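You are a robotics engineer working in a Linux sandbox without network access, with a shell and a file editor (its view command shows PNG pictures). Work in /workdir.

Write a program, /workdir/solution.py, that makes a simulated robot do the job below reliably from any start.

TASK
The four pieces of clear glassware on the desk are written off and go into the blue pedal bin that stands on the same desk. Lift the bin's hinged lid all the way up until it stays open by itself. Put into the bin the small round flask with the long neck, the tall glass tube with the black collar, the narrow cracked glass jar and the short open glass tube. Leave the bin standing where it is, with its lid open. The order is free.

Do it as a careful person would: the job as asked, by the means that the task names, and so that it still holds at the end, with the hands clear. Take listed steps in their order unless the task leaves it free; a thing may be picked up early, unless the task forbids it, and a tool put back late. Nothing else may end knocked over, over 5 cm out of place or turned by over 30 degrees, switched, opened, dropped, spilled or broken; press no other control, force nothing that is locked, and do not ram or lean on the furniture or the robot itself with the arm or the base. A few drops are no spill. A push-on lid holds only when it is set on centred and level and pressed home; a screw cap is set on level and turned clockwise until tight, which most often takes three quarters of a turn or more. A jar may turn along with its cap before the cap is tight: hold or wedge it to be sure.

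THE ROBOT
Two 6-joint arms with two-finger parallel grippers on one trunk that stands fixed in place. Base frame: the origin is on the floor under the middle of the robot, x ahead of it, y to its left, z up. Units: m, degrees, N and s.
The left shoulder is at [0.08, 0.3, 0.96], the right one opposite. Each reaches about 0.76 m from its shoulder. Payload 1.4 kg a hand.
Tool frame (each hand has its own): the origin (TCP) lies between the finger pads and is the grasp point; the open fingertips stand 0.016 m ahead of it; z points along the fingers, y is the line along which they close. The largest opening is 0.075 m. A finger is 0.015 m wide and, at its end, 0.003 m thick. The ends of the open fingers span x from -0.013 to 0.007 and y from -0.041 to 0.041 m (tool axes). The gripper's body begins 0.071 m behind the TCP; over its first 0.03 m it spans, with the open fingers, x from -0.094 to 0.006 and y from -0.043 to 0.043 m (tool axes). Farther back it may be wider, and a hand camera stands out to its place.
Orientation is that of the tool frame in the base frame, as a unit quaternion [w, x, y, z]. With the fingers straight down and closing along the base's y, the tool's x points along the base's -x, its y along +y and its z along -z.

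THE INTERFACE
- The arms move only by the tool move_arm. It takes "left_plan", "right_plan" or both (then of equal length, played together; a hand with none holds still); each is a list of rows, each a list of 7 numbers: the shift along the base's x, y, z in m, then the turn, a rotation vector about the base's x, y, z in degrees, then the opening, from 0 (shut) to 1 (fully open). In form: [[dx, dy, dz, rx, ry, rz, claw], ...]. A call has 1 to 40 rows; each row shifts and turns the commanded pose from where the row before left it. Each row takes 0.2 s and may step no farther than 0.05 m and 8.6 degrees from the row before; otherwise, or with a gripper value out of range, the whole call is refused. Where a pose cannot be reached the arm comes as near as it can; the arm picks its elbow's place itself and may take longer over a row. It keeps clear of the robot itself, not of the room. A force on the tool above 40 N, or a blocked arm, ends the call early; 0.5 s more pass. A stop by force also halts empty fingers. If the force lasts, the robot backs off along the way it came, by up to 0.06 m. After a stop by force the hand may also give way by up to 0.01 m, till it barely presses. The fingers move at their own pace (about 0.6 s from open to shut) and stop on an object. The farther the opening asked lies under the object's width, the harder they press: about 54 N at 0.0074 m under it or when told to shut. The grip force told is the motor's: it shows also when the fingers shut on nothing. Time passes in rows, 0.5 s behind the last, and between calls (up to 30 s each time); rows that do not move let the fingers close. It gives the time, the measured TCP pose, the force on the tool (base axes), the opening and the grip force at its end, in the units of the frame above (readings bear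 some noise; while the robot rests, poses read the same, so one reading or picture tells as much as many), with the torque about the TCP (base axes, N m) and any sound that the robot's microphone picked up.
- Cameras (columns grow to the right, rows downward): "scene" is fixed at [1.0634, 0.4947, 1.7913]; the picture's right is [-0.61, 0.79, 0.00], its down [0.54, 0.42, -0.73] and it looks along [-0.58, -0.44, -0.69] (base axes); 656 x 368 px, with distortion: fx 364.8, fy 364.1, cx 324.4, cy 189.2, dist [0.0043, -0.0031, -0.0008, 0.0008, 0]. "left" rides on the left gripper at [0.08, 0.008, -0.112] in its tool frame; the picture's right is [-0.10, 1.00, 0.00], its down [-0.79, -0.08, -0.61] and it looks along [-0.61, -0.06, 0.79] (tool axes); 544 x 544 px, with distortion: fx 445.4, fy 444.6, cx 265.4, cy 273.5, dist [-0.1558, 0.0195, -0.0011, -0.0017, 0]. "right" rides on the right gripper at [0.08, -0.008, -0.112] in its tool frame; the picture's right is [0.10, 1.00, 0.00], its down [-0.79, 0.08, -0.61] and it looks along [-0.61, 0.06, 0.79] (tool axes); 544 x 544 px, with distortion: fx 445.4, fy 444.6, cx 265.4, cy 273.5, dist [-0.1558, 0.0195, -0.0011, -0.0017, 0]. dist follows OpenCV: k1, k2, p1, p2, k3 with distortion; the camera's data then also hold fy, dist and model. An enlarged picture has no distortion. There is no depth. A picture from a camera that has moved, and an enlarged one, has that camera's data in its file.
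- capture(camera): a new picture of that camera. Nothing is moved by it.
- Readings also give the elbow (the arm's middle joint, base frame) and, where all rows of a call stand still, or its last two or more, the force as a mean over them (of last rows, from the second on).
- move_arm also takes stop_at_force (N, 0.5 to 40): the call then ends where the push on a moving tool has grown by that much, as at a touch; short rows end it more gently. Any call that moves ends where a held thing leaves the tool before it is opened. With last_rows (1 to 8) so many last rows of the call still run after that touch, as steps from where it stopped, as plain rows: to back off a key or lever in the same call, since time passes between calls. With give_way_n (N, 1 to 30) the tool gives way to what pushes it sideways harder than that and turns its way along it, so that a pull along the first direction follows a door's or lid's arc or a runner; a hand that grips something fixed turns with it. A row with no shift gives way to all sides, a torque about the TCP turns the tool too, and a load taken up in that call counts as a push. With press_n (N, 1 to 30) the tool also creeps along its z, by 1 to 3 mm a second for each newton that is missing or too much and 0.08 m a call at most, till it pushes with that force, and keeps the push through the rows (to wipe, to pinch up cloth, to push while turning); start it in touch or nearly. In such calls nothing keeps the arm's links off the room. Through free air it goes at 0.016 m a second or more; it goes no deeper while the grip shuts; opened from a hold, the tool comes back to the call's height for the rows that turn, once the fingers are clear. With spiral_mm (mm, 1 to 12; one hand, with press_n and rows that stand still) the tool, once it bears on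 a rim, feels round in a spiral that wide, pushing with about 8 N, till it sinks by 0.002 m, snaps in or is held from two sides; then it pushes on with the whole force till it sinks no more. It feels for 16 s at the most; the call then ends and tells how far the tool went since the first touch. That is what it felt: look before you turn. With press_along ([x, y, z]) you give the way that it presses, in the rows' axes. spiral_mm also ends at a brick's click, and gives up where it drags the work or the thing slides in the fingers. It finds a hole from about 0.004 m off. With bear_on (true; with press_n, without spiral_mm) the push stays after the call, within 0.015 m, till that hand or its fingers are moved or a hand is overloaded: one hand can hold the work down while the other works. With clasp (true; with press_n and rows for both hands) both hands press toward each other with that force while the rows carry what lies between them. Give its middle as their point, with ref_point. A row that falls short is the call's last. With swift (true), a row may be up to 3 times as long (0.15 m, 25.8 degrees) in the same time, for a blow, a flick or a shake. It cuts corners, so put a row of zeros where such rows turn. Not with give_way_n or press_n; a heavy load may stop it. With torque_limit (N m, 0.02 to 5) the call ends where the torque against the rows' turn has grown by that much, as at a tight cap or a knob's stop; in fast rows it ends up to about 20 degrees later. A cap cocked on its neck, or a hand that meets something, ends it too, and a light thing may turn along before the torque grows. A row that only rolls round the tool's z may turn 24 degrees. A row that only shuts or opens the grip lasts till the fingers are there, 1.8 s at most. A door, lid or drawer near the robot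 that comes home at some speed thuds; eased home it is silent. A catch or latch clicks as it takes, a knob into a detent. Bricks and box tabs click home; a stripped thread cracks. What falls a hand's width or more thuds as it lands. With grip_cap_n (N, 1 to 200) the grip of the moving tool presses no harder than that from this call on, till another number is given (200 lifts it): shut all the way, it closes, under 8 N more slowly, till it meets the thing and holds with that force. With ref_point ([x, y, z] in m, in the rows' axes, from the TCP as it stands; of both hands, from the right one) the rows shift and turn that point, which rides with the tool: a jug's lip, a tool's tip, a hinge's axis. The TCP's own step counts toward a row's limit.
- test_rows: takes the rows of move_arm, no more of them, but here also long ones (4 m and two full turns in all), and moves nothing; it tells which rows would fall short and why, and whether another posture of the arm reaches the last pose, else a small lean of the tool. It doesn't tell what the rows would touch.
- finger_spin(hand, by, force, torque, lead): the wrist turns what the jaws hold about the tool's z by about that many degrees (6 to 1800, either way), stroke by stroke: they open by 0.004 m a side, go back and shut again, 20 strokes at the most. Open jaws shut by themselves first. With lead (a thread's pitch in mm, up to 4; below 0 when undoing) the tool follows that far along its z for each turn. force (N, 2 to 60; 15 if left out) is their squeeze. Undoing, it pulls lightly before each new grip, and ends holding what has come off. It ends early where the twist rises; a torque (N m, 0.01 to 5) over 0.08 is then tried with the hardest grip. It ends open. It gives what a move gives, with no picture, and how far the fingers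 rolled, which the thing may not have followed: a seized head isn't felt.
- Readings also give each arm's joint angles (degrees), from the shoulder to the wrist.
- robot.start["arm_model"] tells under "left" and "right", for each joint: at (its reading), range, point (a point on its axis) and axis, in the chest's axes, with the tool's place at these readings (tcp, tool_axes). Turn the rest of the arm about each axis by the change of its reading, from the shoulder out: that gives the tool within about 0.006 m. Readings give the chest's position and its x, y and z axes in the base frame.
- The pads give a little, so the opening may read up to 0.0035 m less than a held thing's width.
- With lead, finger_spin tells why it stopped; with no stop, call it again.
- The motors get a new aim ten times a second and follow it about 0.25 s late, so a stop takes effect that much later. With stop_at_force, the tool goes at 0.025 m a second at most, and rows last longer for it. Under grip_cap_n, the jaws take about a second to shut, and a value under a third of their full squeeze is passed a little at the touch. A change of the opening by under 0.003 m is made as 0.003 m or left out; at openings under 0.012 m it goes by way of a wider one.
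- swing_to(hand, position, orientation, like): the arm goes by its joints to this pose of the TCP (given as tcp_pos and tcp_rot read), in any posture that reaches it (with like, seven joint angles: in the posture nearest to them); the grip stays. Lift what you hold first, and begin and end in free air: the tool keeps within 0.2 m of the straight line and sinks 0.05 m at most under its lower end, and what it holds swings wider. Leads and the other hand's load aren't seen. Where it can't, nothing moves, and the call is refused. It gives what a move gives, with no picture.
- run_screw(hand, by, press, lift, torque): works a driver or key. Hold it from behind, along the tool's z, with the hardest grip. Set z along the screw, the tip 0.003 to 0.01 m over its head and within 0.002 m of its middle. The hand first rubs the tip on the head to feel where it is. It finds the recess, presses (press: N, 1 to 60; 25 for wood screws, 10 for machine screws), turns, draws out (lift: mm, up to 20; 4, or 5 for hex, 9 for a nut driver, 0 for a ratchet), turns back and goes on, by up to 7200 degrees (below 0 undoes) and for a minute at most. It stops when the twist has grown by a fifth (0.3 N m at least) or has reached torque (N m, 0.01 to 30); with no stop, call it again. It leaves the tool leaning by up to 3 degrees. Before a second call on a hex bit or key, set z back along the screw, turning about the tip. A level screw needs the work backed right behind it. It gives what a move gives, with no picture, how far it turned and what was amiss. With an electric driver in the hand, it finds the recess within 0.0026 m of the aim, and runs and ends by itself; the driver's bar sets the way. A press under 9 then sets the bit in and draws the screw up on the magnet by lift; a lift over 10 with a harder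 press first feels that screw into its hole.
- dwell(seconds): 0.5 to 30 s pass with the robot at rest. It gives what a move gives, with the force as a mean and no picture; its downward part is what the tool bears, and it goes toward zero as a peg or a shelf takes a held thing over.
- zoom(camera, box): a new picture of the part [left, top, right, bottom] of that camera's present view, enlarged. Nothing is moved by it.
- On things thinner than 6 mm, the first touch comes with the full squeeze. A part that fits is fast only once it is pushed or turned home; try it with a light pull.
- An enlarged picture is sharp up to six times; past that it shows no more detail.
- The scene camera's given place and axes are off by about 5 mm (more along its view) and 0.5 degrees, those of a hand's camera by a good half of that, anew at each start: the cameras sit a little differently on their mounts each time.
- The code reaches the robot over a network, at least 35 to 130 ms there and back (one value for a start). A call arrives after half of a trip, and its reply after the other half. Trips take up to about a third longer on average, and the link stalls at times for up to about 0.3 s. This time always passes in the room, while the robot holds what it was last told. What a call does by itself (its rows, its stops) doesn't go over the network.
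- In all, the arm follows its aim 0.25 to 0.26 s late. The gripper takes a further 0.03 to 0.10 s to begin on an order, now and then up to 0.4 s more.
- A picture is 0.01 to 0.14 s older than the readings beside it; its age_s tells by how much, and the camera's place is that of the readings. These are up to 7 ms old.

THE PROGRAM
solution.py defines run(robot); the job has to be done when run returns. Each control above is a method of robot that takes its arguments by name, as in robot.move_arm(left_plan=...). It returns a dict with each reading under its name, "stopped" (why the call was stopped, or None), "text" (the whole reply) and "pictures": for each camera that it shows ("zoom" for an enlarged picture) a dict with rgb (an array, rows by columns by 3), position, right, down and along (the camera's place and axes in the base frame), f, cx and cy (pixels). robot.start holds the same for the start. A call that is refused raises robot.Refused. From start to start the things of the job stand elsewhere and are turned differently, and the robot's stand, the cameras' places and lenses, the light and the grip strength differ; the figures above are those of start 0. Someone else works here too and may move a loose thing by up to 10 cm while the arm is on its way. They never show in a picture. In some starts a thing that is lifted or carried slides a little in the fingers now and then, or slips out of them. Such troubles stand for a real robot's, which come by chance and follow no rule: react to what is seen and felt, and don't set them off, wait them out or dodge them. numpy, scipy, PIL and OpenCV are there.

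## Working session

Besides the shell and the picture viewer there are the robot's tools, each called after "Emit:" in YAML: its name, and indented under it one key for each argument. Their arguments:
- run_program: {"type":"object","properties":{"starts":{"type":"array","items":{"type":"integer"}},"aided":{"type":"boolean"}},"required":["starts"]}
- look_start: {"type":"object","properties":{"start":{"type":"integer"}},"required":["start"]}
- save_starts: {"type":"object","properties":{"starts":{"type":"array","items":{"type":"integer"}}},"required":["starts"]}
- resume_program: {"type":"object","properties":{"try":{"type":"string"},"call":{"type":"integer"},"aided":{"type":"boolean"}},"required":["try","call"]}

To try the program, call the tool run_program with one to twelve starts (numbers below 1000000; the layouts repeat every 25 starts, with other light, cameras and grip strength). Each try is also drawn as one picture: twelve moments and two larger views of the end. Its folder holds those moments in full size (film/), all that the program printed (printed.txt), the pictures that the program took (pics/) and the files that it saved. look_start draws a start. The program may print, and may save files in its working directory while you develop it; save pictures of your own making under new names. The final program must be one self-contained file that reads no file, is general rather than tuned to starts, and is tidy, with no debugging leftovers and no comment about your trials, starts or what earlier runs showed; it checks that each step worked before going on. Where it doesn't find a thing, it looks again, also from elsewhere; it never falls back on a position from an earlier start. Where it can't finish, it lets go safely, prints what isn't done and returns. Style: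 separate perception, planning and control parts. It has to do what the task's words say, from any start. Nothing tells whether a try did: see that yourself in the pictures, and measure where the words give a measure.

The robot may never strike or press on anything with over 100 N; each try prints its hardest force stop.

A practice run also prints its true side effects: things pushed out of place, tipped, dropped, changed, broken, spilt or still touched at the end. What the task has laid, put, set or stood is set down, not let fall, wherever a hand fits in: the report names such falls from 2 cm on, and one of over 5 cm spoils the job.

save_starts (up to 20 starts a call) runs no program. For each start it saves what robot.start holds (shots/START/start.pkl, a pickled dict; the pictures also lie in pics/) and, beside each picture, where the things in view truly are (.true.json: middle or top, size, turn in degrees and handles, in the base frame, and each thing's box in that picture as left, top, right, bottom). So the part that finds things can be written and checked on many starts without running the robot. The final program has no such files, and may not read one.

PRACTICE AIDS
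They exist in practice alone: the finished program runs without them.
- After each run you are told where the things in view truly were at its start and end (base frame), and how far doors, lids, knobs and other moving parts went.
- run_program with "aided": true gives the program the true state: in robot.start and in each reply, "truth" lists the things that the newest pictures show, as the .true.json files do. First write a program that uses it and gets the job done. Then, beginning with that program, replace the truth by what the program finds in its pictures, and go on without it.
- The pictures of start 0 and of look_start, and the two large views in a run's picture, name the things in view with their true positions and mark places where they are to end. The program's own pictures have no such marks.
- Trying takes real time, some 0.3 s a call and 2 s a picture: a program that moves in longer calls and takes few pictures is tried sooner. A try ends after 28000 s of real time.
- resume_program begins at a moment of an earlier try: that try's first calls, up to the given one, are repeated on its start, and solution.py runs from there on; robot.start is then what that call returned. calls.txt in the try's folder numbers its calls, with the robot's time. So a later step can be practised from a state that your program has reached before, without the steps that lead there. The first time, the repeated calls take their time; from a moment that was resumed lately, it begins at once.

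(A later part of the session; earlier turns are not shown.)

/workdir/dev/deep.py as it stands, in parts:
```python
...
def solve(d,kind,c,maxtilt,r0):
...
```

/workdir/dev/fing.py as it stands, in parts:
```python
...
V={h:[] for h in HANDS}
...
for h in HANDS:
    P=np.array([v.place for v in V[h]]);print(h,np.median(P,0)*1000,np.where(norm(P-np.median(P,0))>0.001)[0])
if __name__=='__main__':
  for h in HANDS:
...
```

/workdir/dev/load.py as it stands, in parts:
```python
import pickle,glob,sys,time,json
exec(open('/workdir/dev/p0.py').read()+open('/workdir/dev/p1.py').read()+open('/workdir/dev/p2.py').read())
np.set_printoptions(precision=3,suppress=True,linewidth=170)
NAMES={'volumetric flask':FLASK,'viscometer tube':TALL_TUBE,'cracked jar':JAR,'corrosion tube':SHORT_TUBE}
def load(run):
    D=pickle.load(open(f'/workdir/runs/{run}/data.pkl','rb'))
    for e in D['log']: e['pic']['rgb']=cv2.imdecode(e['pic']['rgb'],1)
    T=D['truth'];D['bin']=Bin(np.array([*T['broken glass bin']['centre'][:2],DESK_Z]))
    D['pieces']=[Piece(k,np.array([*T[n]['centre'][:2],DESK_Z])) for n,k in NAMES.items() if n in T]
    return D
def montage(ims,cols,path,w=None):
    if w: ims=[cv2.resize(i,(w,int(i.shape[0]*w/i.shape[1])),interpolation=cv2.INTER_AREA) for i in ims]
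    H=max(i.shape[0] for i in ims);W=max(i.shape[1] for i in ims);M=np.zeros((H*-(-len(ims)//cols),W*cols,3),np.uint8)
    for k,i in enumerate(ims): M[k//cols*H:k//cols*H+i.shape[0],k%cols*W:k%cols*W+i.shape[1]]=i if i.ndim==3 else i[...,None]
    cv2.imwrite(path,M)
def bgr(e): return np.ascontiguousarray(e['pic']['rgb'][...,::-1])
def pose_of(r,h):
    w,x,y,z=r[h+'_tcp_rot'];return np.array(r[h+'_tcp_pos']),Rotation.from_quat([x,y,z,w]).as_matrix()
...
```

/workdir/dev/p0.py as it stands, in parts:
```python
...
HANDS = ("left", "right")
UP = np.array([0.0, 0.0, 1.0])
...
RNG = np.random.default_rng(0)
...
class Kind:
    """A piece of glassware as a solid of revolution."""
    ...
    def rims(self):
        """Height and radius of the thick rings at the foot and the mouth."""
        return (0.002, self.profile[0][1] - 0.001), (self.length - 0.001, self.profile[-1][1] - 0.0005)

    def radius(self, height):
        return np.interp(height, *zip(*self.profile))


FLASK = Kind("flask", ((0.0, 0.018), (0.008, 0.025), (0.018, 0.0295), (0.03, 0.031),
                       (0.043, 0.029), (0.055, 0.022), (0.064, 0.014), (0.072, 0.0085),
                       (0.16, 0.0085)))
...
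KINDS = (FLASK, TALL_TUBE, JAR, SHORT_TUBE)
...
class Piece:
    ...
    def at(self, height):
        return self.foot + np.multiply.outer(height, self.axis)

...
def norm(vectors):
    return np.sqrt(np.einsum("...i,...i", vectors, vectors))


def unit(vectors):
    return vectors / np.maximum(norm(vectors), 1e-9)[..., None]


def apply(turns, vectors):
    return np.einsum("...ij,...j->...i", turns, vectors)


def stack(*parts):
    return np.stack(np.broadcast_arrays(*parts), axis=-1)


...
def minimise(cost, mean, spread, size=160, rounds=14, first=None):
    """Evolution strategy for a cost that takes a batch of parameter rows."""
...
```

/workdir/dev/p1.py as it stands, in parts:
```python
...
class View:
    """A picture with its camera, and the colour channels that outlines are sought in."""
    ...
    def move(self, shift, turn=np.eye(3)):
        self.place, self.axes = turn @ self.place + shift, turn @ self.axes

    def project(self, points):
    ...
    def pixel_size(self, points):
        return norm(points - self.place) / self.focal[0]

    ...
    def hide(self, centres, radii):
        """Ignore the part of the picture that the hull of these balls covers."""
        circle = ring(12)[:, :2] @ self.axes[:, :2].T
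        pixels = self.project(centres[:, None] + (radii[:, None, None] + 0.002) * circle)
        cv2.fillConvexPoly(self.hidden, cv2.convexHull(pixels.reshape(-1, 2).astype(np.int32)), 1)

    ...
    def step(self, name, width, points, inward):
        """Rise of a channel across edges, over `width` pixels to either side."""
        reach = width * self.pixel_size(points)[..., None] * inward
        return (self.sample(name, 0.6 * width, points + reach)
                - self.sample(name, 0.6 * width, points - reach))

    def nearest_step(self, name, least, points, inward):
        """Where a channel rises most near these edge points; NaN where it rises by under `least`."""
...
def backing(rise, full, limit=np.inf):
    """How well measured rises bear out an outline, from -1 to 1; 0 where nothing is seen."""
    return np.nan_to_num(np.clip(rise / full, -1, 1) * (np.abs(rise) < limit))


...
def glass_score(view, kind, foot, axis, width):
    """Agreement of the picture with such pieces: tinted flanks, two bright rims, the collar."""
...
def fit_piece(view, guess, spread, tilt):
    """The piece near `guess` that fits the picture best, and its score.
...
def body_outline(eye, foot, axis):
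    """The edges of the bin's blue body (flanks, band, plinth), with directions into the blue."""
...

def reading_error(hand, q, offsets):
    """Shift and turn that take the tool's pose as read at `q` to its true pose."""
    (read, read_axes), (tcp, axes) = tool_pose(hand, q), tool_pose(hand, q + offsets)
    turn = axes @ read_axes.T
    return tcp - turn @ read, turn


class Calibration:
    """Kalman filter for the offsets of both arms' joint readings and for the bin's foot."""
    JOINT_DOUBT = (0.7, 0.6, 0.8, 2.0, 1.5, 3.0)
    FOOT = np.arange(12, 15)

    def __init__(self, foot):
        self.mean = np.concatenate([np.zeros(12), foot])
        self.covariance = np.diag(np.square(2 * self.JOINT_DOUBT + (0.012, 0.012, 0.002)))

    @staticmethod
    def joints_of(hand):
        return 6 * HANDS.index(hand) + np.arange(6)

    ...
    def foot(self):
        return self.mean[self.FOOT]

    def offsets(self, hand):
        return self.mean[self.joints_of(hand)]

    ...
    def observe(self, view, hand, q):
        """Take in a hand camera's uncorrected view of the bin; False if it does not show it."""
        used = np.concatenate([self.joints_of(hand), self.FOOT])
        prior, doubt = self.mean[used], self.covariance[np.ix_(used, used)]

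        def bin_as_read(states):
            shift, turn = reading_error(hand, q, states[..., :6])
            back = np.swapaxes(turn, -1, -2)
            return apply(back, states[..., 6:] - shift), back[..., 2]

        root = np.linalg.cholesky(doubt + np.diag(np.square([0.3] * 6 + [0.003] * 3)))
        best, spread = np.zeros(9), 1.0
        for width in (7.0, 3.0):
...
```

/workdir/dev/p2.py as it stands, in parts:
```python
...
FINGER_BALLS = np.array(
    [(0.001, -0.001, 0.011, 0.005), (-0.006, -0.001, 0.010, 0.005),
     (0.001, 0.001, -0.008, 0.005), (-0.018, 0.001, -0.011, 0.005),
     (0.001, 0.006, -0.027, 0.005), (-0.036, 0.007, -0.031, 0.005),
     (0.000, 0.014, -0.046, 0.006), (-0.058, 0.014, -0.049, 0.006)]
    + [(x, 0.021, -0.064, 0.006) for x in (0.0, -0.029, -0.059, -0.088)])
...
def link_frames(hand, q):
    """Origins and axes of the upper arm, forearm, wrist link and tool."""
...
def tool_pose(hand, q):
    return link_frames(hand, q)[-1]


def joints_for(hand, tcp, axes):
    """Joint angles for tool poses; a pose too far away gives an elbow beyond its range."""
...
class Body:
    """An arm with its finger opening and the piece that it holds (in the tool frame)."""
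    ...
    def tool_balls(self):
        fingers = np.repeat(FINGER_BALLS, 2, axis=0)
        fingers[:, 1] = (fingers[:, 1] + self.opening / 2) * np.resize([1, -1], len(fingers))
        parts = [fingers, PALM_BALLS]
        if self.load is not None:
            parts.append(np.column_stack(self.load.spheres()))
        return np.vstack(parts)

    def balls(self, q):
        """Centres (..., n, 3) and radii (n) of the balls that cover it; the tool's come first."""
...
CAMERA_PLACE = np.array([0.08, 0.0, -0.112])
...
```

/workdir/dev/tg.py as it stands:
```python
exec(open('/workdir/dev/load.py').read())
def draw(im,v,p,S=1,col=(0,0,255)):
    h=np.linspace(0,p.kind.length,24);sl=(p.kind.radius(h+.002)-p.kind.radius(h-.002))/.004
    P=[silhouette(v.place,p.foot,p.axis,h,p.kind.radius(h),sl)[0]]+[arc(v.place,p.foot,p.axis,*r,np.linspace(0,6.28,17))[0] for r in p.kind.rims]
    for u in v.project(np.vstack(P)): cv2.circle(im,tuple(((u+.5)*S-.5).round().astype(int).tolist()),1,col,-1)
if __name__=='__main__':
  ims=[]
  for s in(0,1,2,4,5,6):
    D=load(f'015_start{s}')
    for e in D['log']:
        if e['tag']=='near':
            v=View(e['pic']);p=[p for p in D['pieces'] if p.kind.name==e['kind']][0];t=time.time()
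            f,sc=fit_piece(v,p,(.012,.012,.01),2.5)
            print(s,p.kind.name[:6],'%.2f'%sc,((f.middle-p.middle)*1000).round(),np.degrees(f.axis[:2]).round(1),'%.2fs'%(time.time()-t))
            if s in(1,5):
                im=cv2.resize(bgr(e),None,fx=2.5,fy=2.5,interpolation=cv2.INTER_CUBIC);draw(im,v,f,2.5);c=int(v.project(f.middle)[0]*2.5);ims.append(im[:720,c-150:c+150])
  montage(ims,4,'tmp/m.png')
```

```bash
cd /workdir; cat > dev/t.py <<'E'
exec(open('/workdir/dev/fing.py').read().split("if __name__")[0].replace("print(h,np.med","(h,np.med"))
from scipy.optimize import least_squares
# inner edge: x,z on the pad plane; outer edge: y,z on the front face
INNER=np.array([(-4,15),(-9,10),(-16,1),(-24,-11),(-32,-24),(-40,-37)])/1000
OUTER=np.array([(2,15),(4.6,9),(6,2),(7.7,-8),(11,-18),(15,-27),(20,-39)])/1000
def outline(I,O,dy=0,n=3):
    P=[];N=[]
    for s in(-1,1):
        for line,sg in((stack(I[:,0],s*.0375+dy,I[:,1]),1),(stack(.005,s*(.0375+O[:,0])+dy,O[:,1]),-1)):
            t=(np.arange(n)+.5)/n;p=(line[:-1,None]+t[:,None]*np.diff(line,axis=0)[:,None]).reshape(-1,3);d=np.repeat(np.diff(line,axis=0),n,0)
            m=unit(np.cross(p-[.08,0,-.112],d));m*=np.sign(m[:,1]*s*sg)[:,None];P.append(p);N.append(m)
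    return np.vstack(P),np.vstack(N)
CP=np.array([.08,0,-.112])
def moved(P,x): return CP+apply(Rotation.from_rotvec(x[...,3:],degrees=True).as_matrix()[...,None,:,:],P-CP)+x[...,None,:3]
SIG=np.array([.002]*3+[.3]*3)
VV=V['left']+V['right'];X=np.zeros((80,6));I,O=INNER.copy(),OUTER.copy();dy=0
for it in range(4):
    P,N=outline(I,O,dy);E=[]
    for k,v in enumerate(VV):
        if it==0: X[k],_=minimise(lambda x:.004*np.square(x/SIG).sum(1)-backing(v.step('shade',5,moved(P,x),N),.5).mean(1),np.zeros(6),SIG,size=60,rounds=10)
        e=v.nearest_step('shade',.2,moved(P,X[k]),N);E.append(e);ok=np.isfinite(e[:,0])
        X[k]=least_squares(lambda x:np.r_[(((e-moved(P,x))*N).sum(1)/v.pixel_size(P))[ok],x/SIG],X[k],x_scale=SIG,loss='soft_l1').x
    X-=X.mean(0);E=np.array(E);ok=np.isfinite(E[...,0]);ps=VV[0].pixel_size(P)
    def res(p):
        i=I.copy();o=O.copy();i[:,0]+=p[:6];o[:,0]+=p[6:13];Q=outline(i,o,dy+p[13])[0];return (((E-moved(Q,X))*N).sum(-1)/ps)[ok]
    r=least_squares(res,np.zeros(14),x_scale=.001,loss='soft_l1');I[:,0]+=r.x[:6];O[:,0]+=r.x[6:13];dy+=r.x[13]
    print(it,ok.mean().round(2),np.median(np.abs(r.fun)).round(2),'dy',round(dy*1000,2),(X[:40].mean(0)*[1e3,1e3,1e3,1,1,1]).round(2),(X.std(0)*[1e3,1e3,1e3,1,1,1]).round(2))
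print((I*1000).round(1).tolist(),(O*1000).round(1).tolist());print((X[:8]*[1e3,1e3,1e3,1,1,1]).round(1))
ims=[]
for k in(0,1,40,41):
    v=VV[k];im=cv2.resize(v.rgb[...,::-1].astype(np.uint8),None,fx=1.5,fy=1.5)
    for u in v.project(moved(outline(I,O,dy)[0],X[k])): cv2.circle(im,tuple(((u+.5)*1.5).astype(int).tolist()),2,(0,0,255),-1)
    ims.append(im[280:660])
montage(ims,2,'tmp/m.png')
E
python3 dev/t.py
```

```text
0 0.9 0.37 dy -0.58 [ 0.27  0.13 -0.35 -0.07  0.06 -0.01] [2.4  1.51 2.86 0.2  0.23 0.1 ]
1 0.9 0.33 dy -0.55 [ 0.3   0.11 -0.29 -0.05  0.04 -0.04] [2.49 1.5  2.82 0.2  0.15 0.11]
2 0.89 0.28 dy -0.54 [ 0.29  0.09 -0.24 -0.06  0.04 -0.02] [2.48 1.51 2.73 0.19 0.15 0.1 ]
3 0.89 0.27 dy -0.54 [ 0.27  0.09 -0.22 -0.06  0.04 -0.02] [2.48 1.52 2.7  0.19 0.15 0.1 ]
[[-4.6, 15.0], [-9.2, 10.0], [-17.3, 1.0], [-24.9, -11.0], [-32.6, -24.0], [-42.3, -37.0]] [[3.4, 15.0], [4.5, 9.0], [5.8, 2.0], [7.3, -8.0], [10.9, -18.0], [14.9, -27.0], [19.8, -39.0]]
[[-0.1  1.1 -0.5 -0.1  0.  -0.1]
 [ 0.3  0.5  1.1  0.1  0.1 -0.1]
 [-2.5 -3.2  7.4 -0.2 -0.1  0.2]
 [-0.2  2.6  2.3 -0.2 -0.3 -0. ]
 [-0.4 -0.4 -2.2 -0.2  0.1  0.1]
 [ 1.1 -0.3 -2.5  0.3 -0.1 -0.2]
 [ 0.6  1.1 -4.1 -0.1  0.  -0.1]
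 [ 0.4  1.4  2.4 -0.1  0.1 -0.1]]
```

View /workdir/tmp/m.png

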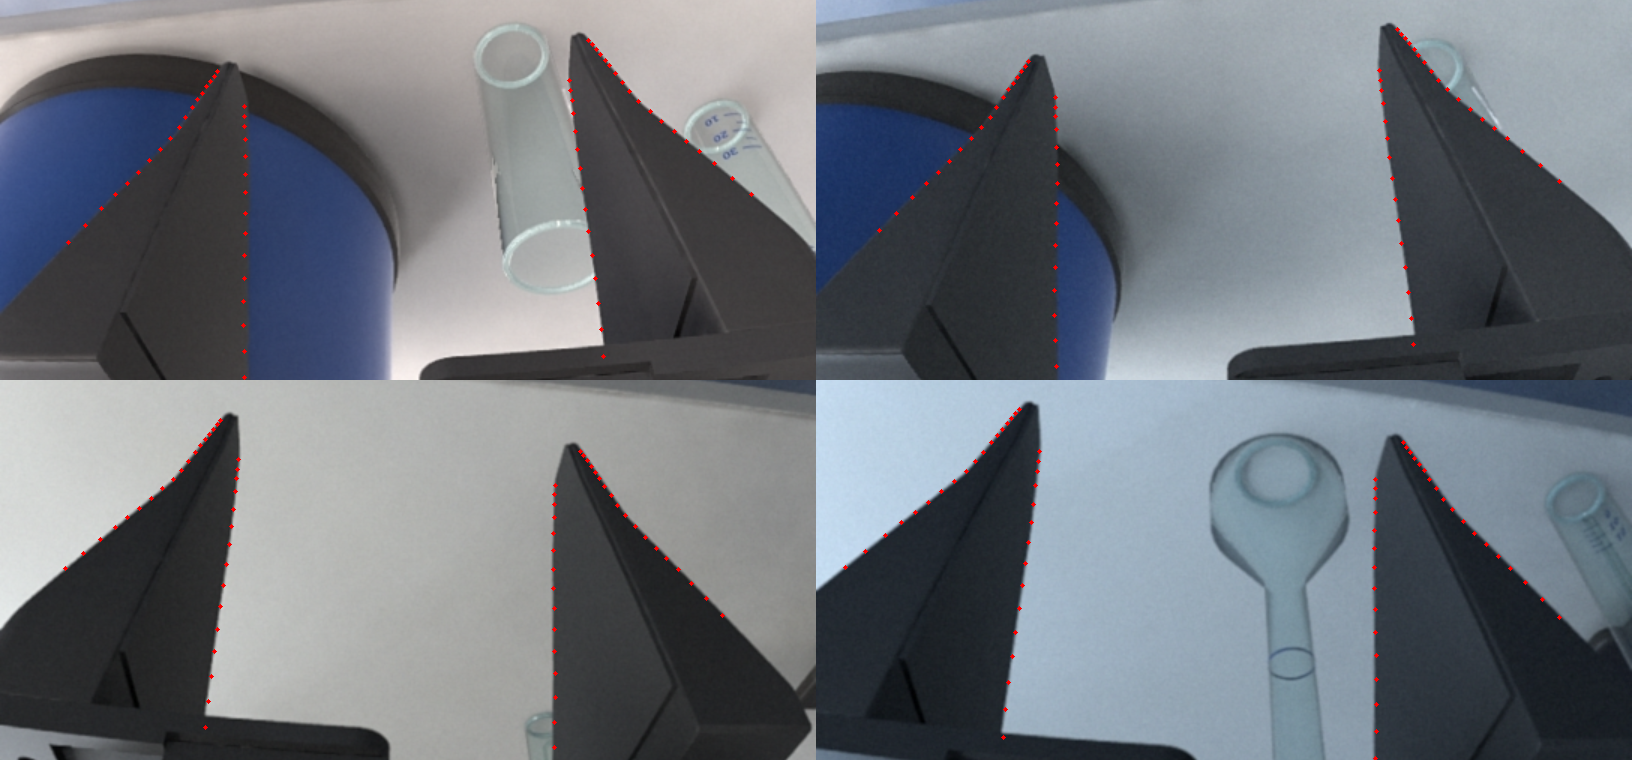

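```bash
cd /workdir; python3 - <<'E'
s=open('dev/p1.py').read()
s=s.replace('''def reading_error(hand''','''# The outline of an open finger as its hand's camera sees it, in millimetres: the far edge of
# the pad as (x, z), and the outer edge of the front face as (y from the pad, z).
PAD_EDGE = np.array([(-4.6, 15), (-9.2, 10), (-17.3, 1), (-24.9, -11), (-32.6, -24), (-42.3, -37)])
OUTER_EDGE = np.array([(3.4, 15), (4.5, 9), (5.8, 2), (7.3, -8), (10.9, -18), (14.9, -27), (19.8, -39)])


def mount_error(view, tcp, axes, opening):
    """How far a hand camera sits from its stated place (tool axes), from where its fingers show."""
    points, inward = [], []
    for side in (-1, 1):
        pad = stack(PAD_EDGE[:, 0], 0.0, PAD_EDGE[:, 1]), side
        outer = stack(5.0, side * OUTER_EDGE[:, 0], OUTER_EDGE[:, 1]), -side
        for corners, sign in (pad, outer):
            corners = corners / 1000 + [0.0, side * opening / 2 - 0.0005, 0.0]
            across = unit(np.cross(corners[1:] - CAMERA_PLACE, np.diff(corners, axis=0)))
            across *= sign * np.sign(across[:, 1:2])
            points += [corners[:-1] + share * np.diff(corners, axis=0) for share in (0.25, 0.75)]
            inward += [across, across]
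    points, inward = np.vstack(points), np.vstack(inward) @ axes.T

    def score(errors, width):
        edges = tcp + (points - errors[:, None]) @ axes.T
        return backing(view.step("shade", width, edges, inward), 1.5).mean(1)

    best = np.zeros(3)
    for width, spread in ((5.0, 0.003), (1.5, 0.001)):
        best, _ = minimise(lambda errors: 200 * np.square(errors).sum(1) - score(errors, width),
                           best, np.full(3, spread), size=60, rounds=10, first=400)
    return best


def reading_error(hand''')
s=s.replace('''        used = np.concatenate([self.joints_of(hand), self.FOOT])
''','''        used = np.concatenate([self.joints_of(hand), self.FOOT])
        self.covariance[used[:6], used[:6]] += self.DRIFT ** 2
''').replace('''    FOOT = np''','''    DRIFT = 0.25                # of each offset from one posture to the next
    FOOT = np''')
open('dev/p1.py','w').write(s)
E
cat >> dev/load.py <<'E'
def mounts(s):
    S=pickle.load(open(f'/workdir/shots/{s}/start.pkl','rb'));return {h:mount_error(View(S['pictures'][h]),*pose_of(S,h),S[h+'_opening']) for h in HANDS}
def hand_view(e,M):
    v=View(e['pic']);h=e['cam'];tcp,R=pose_of(e['reading'],h);v.move(R@M[h]);balls=Body(h,e['reading'][h+'_opening']).tool_balls()[:2*len(FINGER_BALLS)]
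    for k in(0,1): v.hide(tcp+balls[k::2,:3]@R.T,balls[k::2,3])
    v.hidden[410:]=1
    return v,joints_for(h,tcp,R)
E
cat > dev/t.py <<'E'
exec(open('/workdir/dev/load.py').read())
print(np.array([mounts(s)['left'] for s in range(8)]).T*1000)
C={}
for dr in(0.1,0.25,):
  Calibration.DRIFT=dr
  for s in(0,1,2,4,5,6):
    D=load(f'015_start{s}');c=Calibration(D['bin'].foot+RNG.normal(0,.008,3)*[1,1,0]);out=[];t=time.time();M=mounts(s)
    for e in D['log']:
        if e['tag']=='bin':
            v,q=hand_view(e,M);h=e['cam'];a=tool_pose(h,q+c.offsets(h))[0]-c.foot;ok=c.observe(v,h,q);b=tool_pose(h,q+c.offsets(h))[0]-c.foot
            out.append('%s%d/%d:%.0f'%('' if ok else 'X',*c.dbg[1:3],norm(a-b)*1000))
    print(s,' '.join(out));print('   ',c.mean[:12].round(1),((c.foot-D['bin'].foot)*1000).round(1));C[s]=c.mean
pickle.dump(C,open('tmp/C.pkl','wb'))
E
python3 dev/t.py
```

```text
[[ 1.197 -0.618  2.867  0.712  0.314 -1.04  -0.622 -0.655]
 [-1.773 -0.532  3.255 -3.004  0.252  0.573 -1.281 -1.676]
 [-1.591 -1.149 -7.431 -2.025  2.254  2.525  3.882 -2.535]]
0 40/41:1 40/43:0 39/41:2 45/50:2 39/41:1 37/39:1 31/45:3 35/37:2 43/45:8 36/39:3 27/31:3 25/41:1 30/36:2 31/32:0 32/34:1 42/44:2
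    [ 0.6 -0.1  0.1 -0.3 -0.1 -0.1  1.1  0.   0.5 -2.7 -0.   0.1] [ 2.2  7.7 -0.5]
1 34/41:8 35/36:2 45/52:1 16/32:4 24/37:1 30/38:1 30/53:1 20/41:1 34/40:5 41/44:4 41/43:1 46/46:1 38/42:1 30/35:1 30/32:1 36/43:1
    [ 0.2 -0.1  0.8  0.4 -0.2  1.4  0.5  0.1  0.6 -0.8  0.6 -2. ] [-1.8  2.1  0.6]
2 34/40:18 23/36:3 40/52:1 43/53:2 39/42:1 52/66:1 32/48:2 32/43:2 29/33:2 38/40:2 32/41:2 36/61:1 31/34:0 38/39:1 40/46:1 30/47:2
    [ 0.5  0.1  0.7  1.8 -0.3  1.5  0.9 -0.3  0.7 -0.7  0.3 -2.4] [-1.2  7.6  1.7]
4 34/36:13 31/35:2 36/37:1 40/42:1 27/38:1 26/30:0 33/36:0 31/37:0 32/35:5 28/31:3 34/41:0 25/33:2 30/34:1 48/61:1 46/50:1 48/58:0
    [-0.2  0.   0.7  0.  -0.6 -1.2  0.6  0.3  0.3  0.   1.  -3.8] [-2.7 -1.4  0.1]
5 35/40:16 43/50:2 23/38:2 67/70:1 34/54:1 37/40:1 38/46:1 28/38:0 20/30:2 33/34:1 36/39:5 40/42:7 38/40:1 39/41:0 35/36:1 33/33:0
    [ 1.   0.1  0.7  1.3 -0.3 -0.4  1.9  0.4 -0.3 -1.4  2.  -4.3] [-1.1  7.6  0.9]
6 35/36:19 40/43:4 48/55:1 32/41:2 24/37:2 29/39:1 31/35:1 22/29:1 19/35:12 22/33:7 22/28:9 33/41:3 32/37:1 35/37:0 30/38:1 37/46:1
    [ 1.8  0.3  0.4  3.4 -0.3 -1.3  2.5 -0.1 -0.3 -3.1 -1.3 -6.5] [-4.6 17.2  2.2]
0 40/41:6 40/43:0 39/41:2 46/50:1 39/42:2 37/39:2 31/45:4 36/37:2 43/45:9 37/39:2 27/31:1 25/41:1 31/36:3 31/32:1 32/34:2 43/44:2
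    [ 0.5 -0.1  0.1 -0.2 -0.2 -0.1  1.1 -0.   0.3 -2.4 -0.   0.1] [1.8 6.9 0.1]
1 34/41:8 35/36:2 45/52:1 19/31:4 25/37:1 30/37:1 43/53:3 32/40:3 34/40:4 42/44:4 41/43:1 46/46:2 39/42:2 30/35:2 30/32:1 37/42:1
    [ 0.4 -0.1  0.9  0.2 -0.2  1.3  0.6  0.1  0.5 -0.9  0.7 -2. ] [-2.9  3.2  0.7]
2 34/40:14 24/37:5 40/52:1 43/53:1 38/42:1 52/66:2 33/48:3 32/43:2 29/33:5 38/40:3 35/40:3 38/58:1 31/34:1 38/39:1 40/46:1 36/48:3
    [ 0.3  0.5  0.4  1.7 -0.3  1.6  0.7 -0.5  1.  -0.8  0.3 -2.2] [-1.2  5.7  1.3]
4 34/36:12 31/35:2 36/37:1 40/42:2 28/38:2 26/30:1 33/36:1 31/37:1 32/35:5 28/31:2 34/41:0 25/33:2 31/34:1 49/60:1 48/50:1 49/58:0
    [-0.3  0.2  0.6  0.1 -0.7 -1.3  0.6  0.3  0.2  0.2  1.  -3.9] [-2.9 -1.3  0.4]
5 35/40:9 43/50:1 24/38:3 67/70:1 36/54:1 37/40:2 43/46:1 28/38:0 22/30:1 33/34:4 31/39:4 40/42:9 38/40:2 38/41:1 35/36:1 33/33:0
    [ 0.7  0.1  0.6  1.3 -0.3 -0.4  1.8  0.2 -0.2 -1.3  2.  -4.3] [-1.8  5.7  0.8]
6 35/36:23 40/43:3 48/55:1 32/41:2 23/37:3 29/39:2 31/35:2 22/29:1 18/35:12 26/33:7 26/29:6 30/41:4 32/37:1 35/37:0 32/38:2 40/46:2
    [ 1.4  0.4  0.3  3.3 -0.5 -1.5  2.7 -0.2 -0.1 -3.  -1.2 -6.3] [-5.6 15.   2.2]
```

```bash
cd /workdir; cat >> dev/load.py <<'E'
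def calibrated(s):
    D=load(f'015_start{s}');c=Calibration(D['bin'].foot);c.covariance[12:,12:]*=1e-3;M=mounts(s)
    for e in D['log']:
        if e['tag']=='bin':
            v,q=hand_view(e,M);c.observe(v,e['cam'],q)
    for e in D['log']:
        if e['cam'] in HANDS:
            v,q=hand_view(e,M);v.move(*reading_error(e['cam'],q,c.offsets(e['cam'])));e['view']=v
    return D
E
cat > dev/t.py <<'E'
exec(open('/workdir/dev/tg.py').read().split("if __name__")[0])
ims=[]
for s in(1,2,5):
    D=calibrated(s)
    if s==1: print({n:D['truth'][n]['size'] for n in NAMES})
    for e in D['log']:
        if e['tag']=='near':
            v=e['view'];p=[p for p in D['pieces'] if p.kind.name==e['kind']][0]
            f,sc=fit_piece(v,p,(.006,.006,.002),.5);print(s,p.kind.name[:6],'%.2f'%sc,((f.middle-p.middle)*1000).round(),np.degrees(f.axis[:2]).round(1))
            if s<5:
                im=cv2.resize(bgr(e),None,fx=3,fy=3,interpolation=cv2.INTER_CUBIC);draw(im,v,p,3);c=int(v.project(p.middle)[0]*3);ims.append(im[:860,c-(190 if p.kind is FLASK else 120):c+(190 if p.kind is FLASK else 120)])
H=np.hstack(ims[:6]);cv2.imwrite('tmp/m.png',H)
E
python3 dev/t.py
```

```text
{'volumetric flask': [0.062, 0.054, 0.16], 'viscometer tube': [0.032, 0.032, 0.17], 'cracked jar': [0.036, 0.036, 0.125], 'corrosion tube': [0.036, 0.036, 0.11]}
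1 cracke 0.44 [-1.  4. -6.] [ 0.7 -0.3]
1 short  0.42 [-1.  5. -8.] [ 0.4 -0. ]
1 flask 0.32 [ 0. -3. -3.] [-0.3  0.2]
1 tall t 0.43 [ 3.  2. -4.] [ 0.4 -0.1]
2 cracke 0.59 [-2.  1. -6.] [ 0.4 -0.4]
2 short  0.62 [-4. -3. -8.] [ 0.2 -0.1]
2 flask 0.27 [-10.   3.   5.] [0.7 0.8]
2 tall t 0.29 [ 0. -4. -4.] [ 0.4 -0.1]
5 cracke 0.44 [-2.  2. -5.] [ 0.5 -0. ]
5 short  0.52 [-2.  4. -5.] [0.4 0. ]
5 flask 0.27 [ 3.  1. -4.] [-0.2 -0.2]
5 tall t 0.47 [ 8.  2. -4.] [ 0.1 -0. ]
```

View /workdir/tmp/m.png

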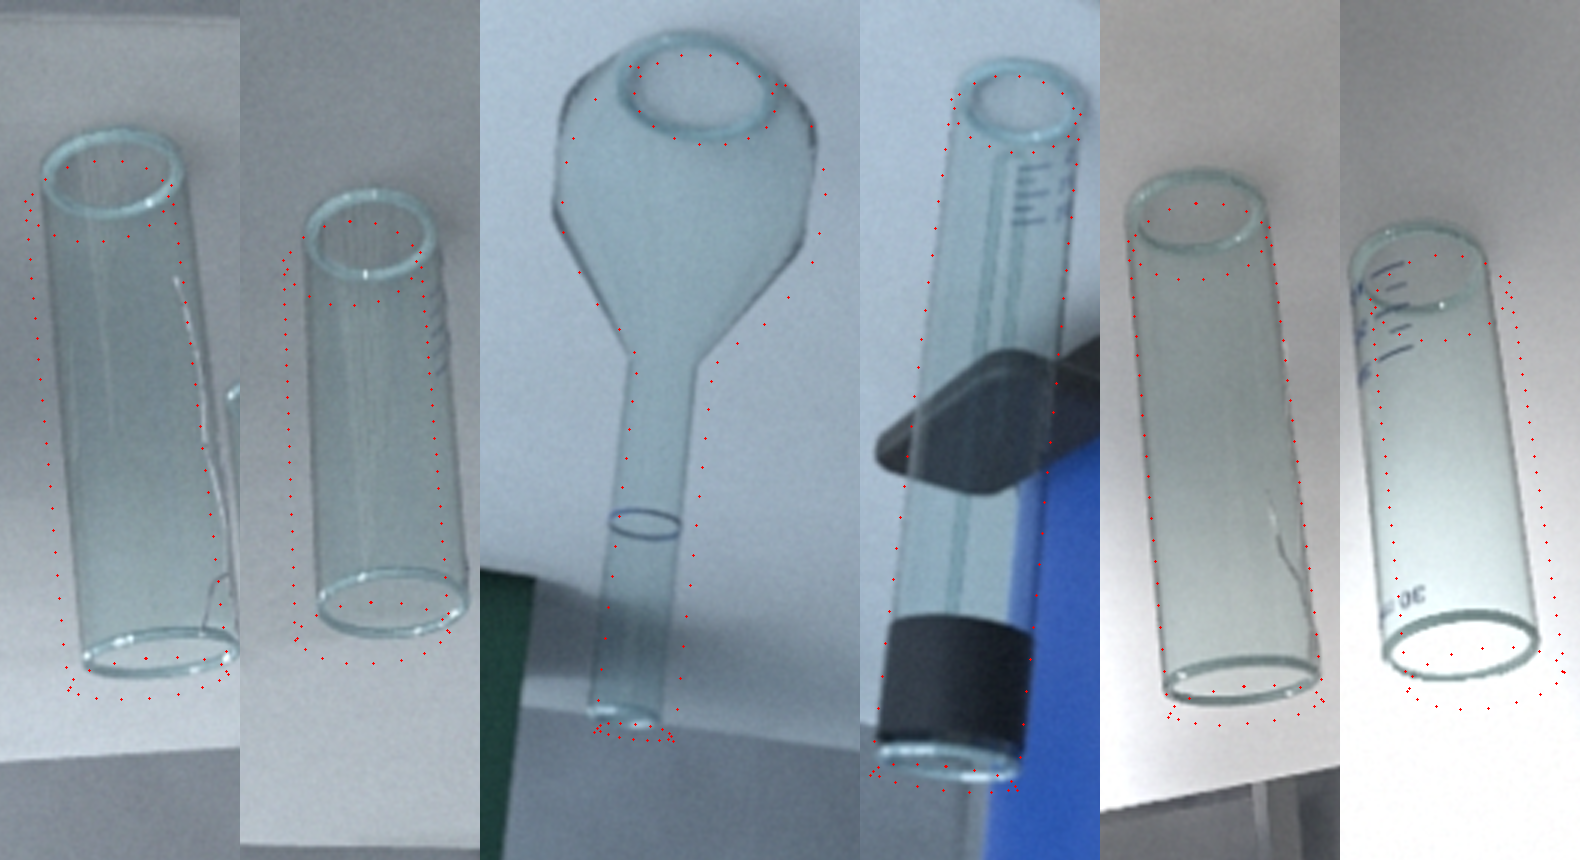

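```bash
cd /workdir; cat > dev/cal4.py <<'E'
exec(open('/workdir/dev/load.py').read())
G={}
for s in(0,1,2,4,5,6):
    D=load(f'015_start{s}');c=Calibration(D['bin'].foot);c.covariance[12:,12:]*=1e-3;M=mounts(s)
    for e in D['log']:
        h=e['cam']
        if e['tag'] not in('bin','near'): continue
        v,q=hand_view(e,M);o=dict(h=h,q=q,place=v.place.copy(),axes=v.axes.copy(),tag=e['tag'],foot=D['bin'].foot)
        if e['tag']=='bin':
            c.observe(v,h,q);v.move(*reading_error(h,q,c.offsets(h)));P,N=body_outline(v.place,c.foot,UP);E=v.nearest_step('blue',.05,P,N)
            ok=np.abs(((E-P)*N).sum(1)/v.pixel_size(P))<3.5;o.update(ray=unit((E-v.place)@v.axes),ok=ok,P=P,N=N)
        else:
            v.move(*reading_error(h,q,c.offsets(h)));p=[p for p in D['pieces'] if p.kind.name==e['kind']][0]
            if p.kind is FLASK: continue
            f,sc=fit_piece(v,p.moved([0,0,-.005]),(.008,.008,.006),1.)
            if sc<.35: continue
            hs=np.array([.002,p.kind.length-.001]);o.update(ray=unit((f.at(hs)-v.place)@v.axes),P=p.at(hs))
        G.setdefault((s,h),[]).append(o)
pickle.dump(G,open('tmp/G.pkl','wb'))
E
python3 dev/cal4.py; cat > dev/cal5.py <<'E'
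exec(open('/workdir/dev/load.py').read())
from scipy.optimize import least_squares
G=pickle.load(open('tmp/G.pkl','rb'))
def torque(h,q):
    def pot(q):
        s,e,w,t=link_frames(h,q);return 9.8*(1.3*(s[0]+e[0])[2]/2+1.0*(e[0]+w[0])[2]/2+0.45*(w[0]+0.05*w[1][:,2])[2]+0.9*(t[0]+t[1]@[-0.04,0,-0.12])[2])
    return -np.array([(pot(q+.01*e)-pot(q))/np.radians(.01) for e in np.eye(6)])
for k in G:
    for o in G[k]: o['tau']=torque(o['h'],o['q'])
def look(o,dq,mr,dims):
    sh,T=reading_error(o['h'],o['q'],dq);pl=T@o['place']+sh;ray=o['ray']@(T@o['axes']@Rotation.from_rotvec(mr,degrees=True).as_matrix()).T;P=o['P'].copy()
    if o['tag']=='bin':
        e=unit((P-o['foot'])*[1,1,0]);P[:40]+=e[:40]*(dims[0]+dims[1]*(P[:40,2:]-.9)/.3);P[40:60]+=e[40:60]*dims[2]+dims[3]*UP;P[60:]+=dims[4]*UP+e[60:]*dims[0]
        d=norm(P-pl);return (((pl+ray*d[:,None]-P)*o['N']).sum(1)/d*445)[o['ok']]/3
    return ((ray-unit(P-pl))*445).ravel()
SIG=np.array([1.5,1.5,1.5,3,3,3,.3,.3,.3])
def run(name,extra,sig,ds=.003):
    n=len(sig);K=list(G);sig=np.r_[[ds]*5,sig];x=np.zeros((len(K),9));p=np.zeros(5+n)
    def res(k,x,p): return np.concatenate([look(o,x[:6]+extra(o,p[5:]),x[6:],p[:5]) for o in G[k]]+[x/SIG])
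    for it in range(4):
        A=np.diag(1/sig**2);b=p/sig**2;st=[];R=[]
        for i,k in enumerate(K):
            r=res(k,x[i],p);w=1/(1+(r/1.5)**2);Jx=np.array([(res(k,x[i]+d,p)-r)/d.sum() for d in np.diag(SIG*.01)]).T;Jp=np.array([(res(k,x[i],p+d)-r)/d.sum() for d in np.diag(sig*.01)]).T
            H=np.linalg.inv(Jx.T*w@Jx);B=Jx.T*w@Jp;g=Jx.T*w@r;A+=Jp.T*w@Jp-B.T@H@B;b+=Jp.T*w@r-B.T@H@g;st.append((H,B,g));R.append(r)
        dp=-np.linalg.solve(A,b);p+=dp
        for i,(H,B,g) in enumerate(st): x[i]-=H@(g+B@dp)
    near=np.concatenate([look(o,x[i,:6]+extra(o,p[5:]),x[i,6:],p[:5]) for i,k in enumerate(K) for o in G[k] if o['tag']=='near'])
    print(name,'cost %.0f near rms %.1f'%(np.log1p((np.concatenate(R)/1.5)**2).sum()*2.25,near.std()),'dims',(p[:5]*1000).round(1),'par',p[5:].round(2),'\n    mean',x.mean(0).round(1),'std',x.std(0).round(1))
if __name__=='__main__':
  run('const fixed',lambda o,p:0,[],1e-5)
  run('const',lambda o,p:0,[])
  run('flex',lambda o,p:np.r_[0,p,0]*o['tau'],[.3,.5,1,1])
  run('back',lambda o,p:np.r_[0,p,0]*np.tanh(o['tau']/.1),[1,1,1,1.])
  run('gain',lambda o,p:p*(o['q']-[0,10,90,30,0,0])/50,[1.5]*6)
E
python3 dev/cal5.py
```

```text
const fixed cost 1289 near rms 4.8 dims [ 0.  0. -0.  0. -0.] par [] 
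    mean [ 0.4  0.1  0.5 -0.4  0.1 -1.5 -0.  -0.   0. ] std [0.4 0.4 0.7 1.  0.8 2.1 0.2 0.2 0.3]
const cost 1086 near rms 3.8 dims [ 0.8 -0.8  0.7  3.7  5.3] par [] 
    mean [ 0.4 -0.1  0.2 -0.   0.1 -1.5 -0.  -0.   0. ] std [0.5 0.3 0.8 1.1 0.8 2.2 0.2 0.2 0.4]
flex cost 1074 near rms 3.7 dims [ 1.  -0.9  0.7  3.6  5. ] par [0.02 0.06 0.28 0.23] 
    mean [ 0.4 -0.3 -0.2 -0.1  0.1 -1.4 -0.  -0.   0. ] std [0.5 0.3 0.7 1.1 0.8 2.2 0.2 0.2 0.3]
back cost 1080 near rms 3.7 dims [ 0.8 -0.8  0.8  3.6  5. ] par [-0.14  0.14 -0.56  0.01] 
    mean [ 0.4 -0.   0.1  0.5  0.1 -1.5 -0.  -0.   0.1] std [0.5 0.3 0.8 1.1 0.8 2.2 0.2 0.2 0.4]
gain cost 1039 near rms 3.5 dims [ 0.1 -1.2 -0.2  1.3  3.6] par [-0.4  -0.72 -0.6  -0.52 -0.08  0.03] 
    mean [ 0.4  0.3  0.2 -0.2  0.1 -1.5 -0.2 -0.   0. ] std [0.7 0.4 0.7 1.1 0.8 2.1 0.2 0.2 0.4]
```

```bash
cd /workdir; sed -i 's/^BAND_FOOT = .*/BAND_FOOT = 0.337/; s/^PLINTH_TOP = .*/PLINTH_TOP = 0.025/; s/^BODY_RADIUS = .*/BODY_RADIUS = 0.1215/' dev/p0.py; cat > dev/t.py <<'E'
exec(open('/workdir/dev/tg.py').read().split("if __name__")[0])
L={k:[] for k in KINDS}
for s in(0,1,2,4,5,6):
    D=calibrated(s)
    for e in D['log']:
        if e['tag']=='near':
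            p=[p for p in D['pieces'] if p.kind.name==e['kind']][0];L[p.kind].append((e,p))
@dataclass(frozen=True)
class K2:
    name:str;profile:tuple;collar:tuple;rims:tuple
    length=Kind.length;radius=Kind.radius
def make(k,x):
    if k is FLASK: return K2('f',((0,x[0]),(x[4],x[5]),(x[6],x[7]),(x[8],x[9]),(.16,x[9])),(),((x[1],x[0]-.001),(.16-x[3],x[2])))
    return K2('t',((0,x[4]),(k.length,x[4])),k.collar,((x[1],x[0]),(k.length-x[3],x[2])))
ims=[]
for k in KINDS:
    r=k.radius(0);x=np.array([.02,.002,.0075,.001,.012,.029,.035,.031,.072,.0075]) if k is FLASK else np.array([r-.0015,.002,r-.0005,.001,r]);x0=x.copy()
    sg=np.array([.002,1e-4,.001,.0005,.004,.002,.005,.001,.004,.001]) if k is FLASK else np.array([.001,1e-4,.001,.0005,.0005])
    for it in range(3):
        F=[fit_piece(e['view'],replace(p,kind=make(k,x)),(.004,.004,.003),.7) for e,p in L[k]]
        def cost(X): return np.array([-np.mean([glass_score(e['view'],make(k,y),f.foot[None],f.axis,1.8)[0] for (e,p),(f,_) in zip(L[k],F)])+.002*np.square((y-x0)/sg).sum() for y in X])
        x,c=minimise(cost,x,sg*.5,size=30,rounds=6)
    print(k.name,(x*1000).round(1),np.round([f[1] for f in F],2));print((np.array([f[0].middle-p.middle for f,(e,p) in zip(F,L[k])])*1000).round().tolist())
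    for i in((0,1,3) if k is FLASK else(2,)):
        e,p=L[k][i];v=e['view'];im=cv2.resize(bgr(e),None,fx=3,fy=3,interpolation=cv2.INTER_CUBIC);draw(im,v,replace(F[i][0],kind=make(k,x)),3);c=int(v.project(p.middle)[0]*3);w=170 if k is FLASK else 110;ims.append(im[:860,c-w:c+w])
cv2.imwrite('tmp/m.png',np.hstack(ims))
E
python3 dev/t.py
```

```text
flask [18.9  2.   5.9  1.6 12.1 28.9 38.3 30.5 74.5  7.6] [0.51 0.48 0.35 0.51 0.44 0.41]
[[3.0, 10.0, 2.0], [4.0, -3.0, -2.0], [7.0, -3.0, -6.0], [0.0, 2.0, -2.0], [5.0, 1.0, -2.0], [2.0, 10.0, -6.0]]
tall tube with the collar [13.8  2.  13.8  1.1 15.5] [0.57 0.54 0.45 0.54 0.59 0.5 ]
[[4.0, 8.0, 2.0], [2.0, 1.0, -1.0], [3.0, -5.0, -3.0], [1.0, -3.0, -1.0], [6.0, 2.0, 1.0], [-0.0, 13.0, -3.0]]
cracked jar [16.   1.9 16.6  0.7 17.3] [0.63 0.61 0.72 0.57 0.57 0.59]
[[2.0, -3.0, -2.0], [-1.0, 4.0, -3.0], [-2.0, 1.0, -3.0], [2.0, 3.0, -3.0], [-2.0, 2.0, -1.0], [-9.0, 7.0, -2.0]]
short tube [15.9  2.  16.7  0.9 17.3] [0.67 0.61 0.75 0.62 0.64 0.58]
[[3.0, -1.0, -2.0], [-1.0, 6.0, -5.0], [-4.0, -2.0, -4.0], [2.0, 0.0, -3.0], [-1.0, 5.0, -2.0], [-7.0, 3.0, -2.0]]
```

View /workdir/tmp/m.png

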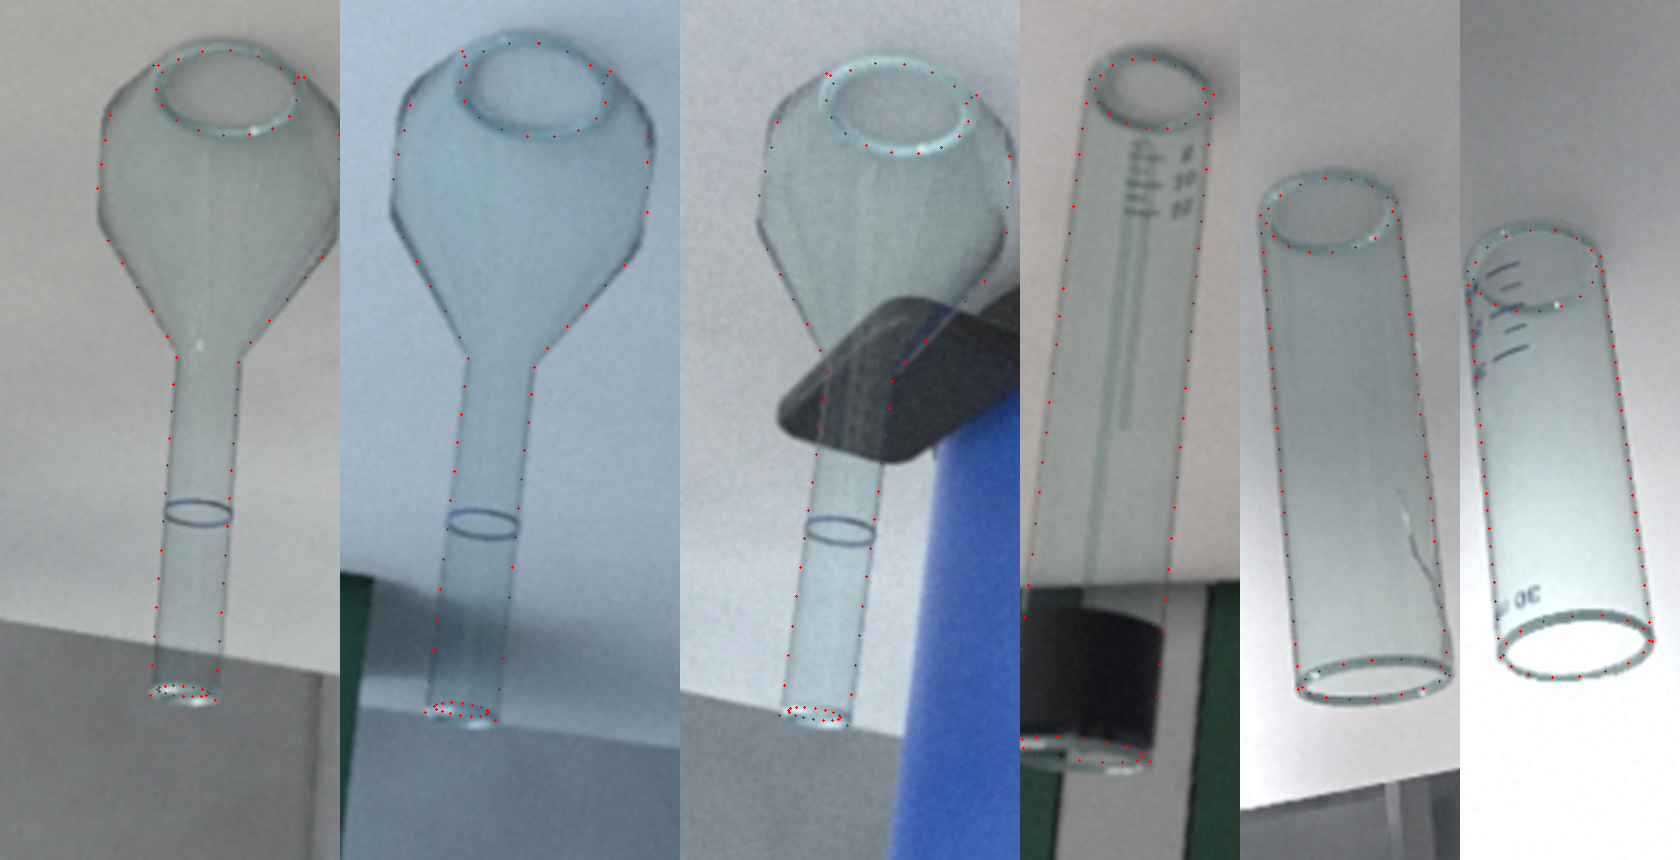

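```bash
cd /workdir; python3 - <<'E'
s=open('dev/p0.py').read()
a=s.index('FLASK = Kind');b=s.index('KINDS = ')
s=s[:a]+'''FLASK = Kind("flask", ((0.0, 0.019), (0.012, 0.029), (0.038, 0.0305), (0.0745, 0.0076), (0.16, 0.0076)))
TALL_TUBE = Kind("tall tube with the collar", ((0.0, 0.0155), (0.17, 0.0155)), (0.14, 0.165))
JAR = Kind("cracked jar", ((0.0, 0.0174), (0.125, 0.0174)))
SHORT_TUBE = Kind("short tube", ((0.0, 0.0174), (0.11, 0.0174)))
'''+s[b:]
s=s.replace("return (0.002, self.profile[0][1] - 0.001), (self.length - 0.001, self.profile[-1][1] - 0.0005)","return (0.002, self.radius(0.0) - 0.0014), (self.length - 0.001, self.radius(self.length) - 0.0009)")
open('dev/p0.py','w').write(s)
E
cat > dev/t.py <<'E'
exec(open('/workdir/dev/load.py').read())
ims=[]
for s in(1,5):
    D=load(f'015_start{s}');T=[e for e in D['log'] if e['tag']=='tile']
    e=min(T,key=lambda e:norm(View(e['pic']).project(D['bin'].foot+.3*UP)-[328,186]));ims.append(bgr(e))
for n in(25,29,33,38): 
    im=cv2.imread(f'runs/010_start3/pics/{n:03d}_scene.png');ims.append(cv2.resize(im[20:206,170:498],None,fx=2,fy=2,interpolation=cv2.INTER_CUBIC))
montage(ims,3,'tmp/m.png',540)
E
python3 dev/t.py
```

```text
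(no output)
```

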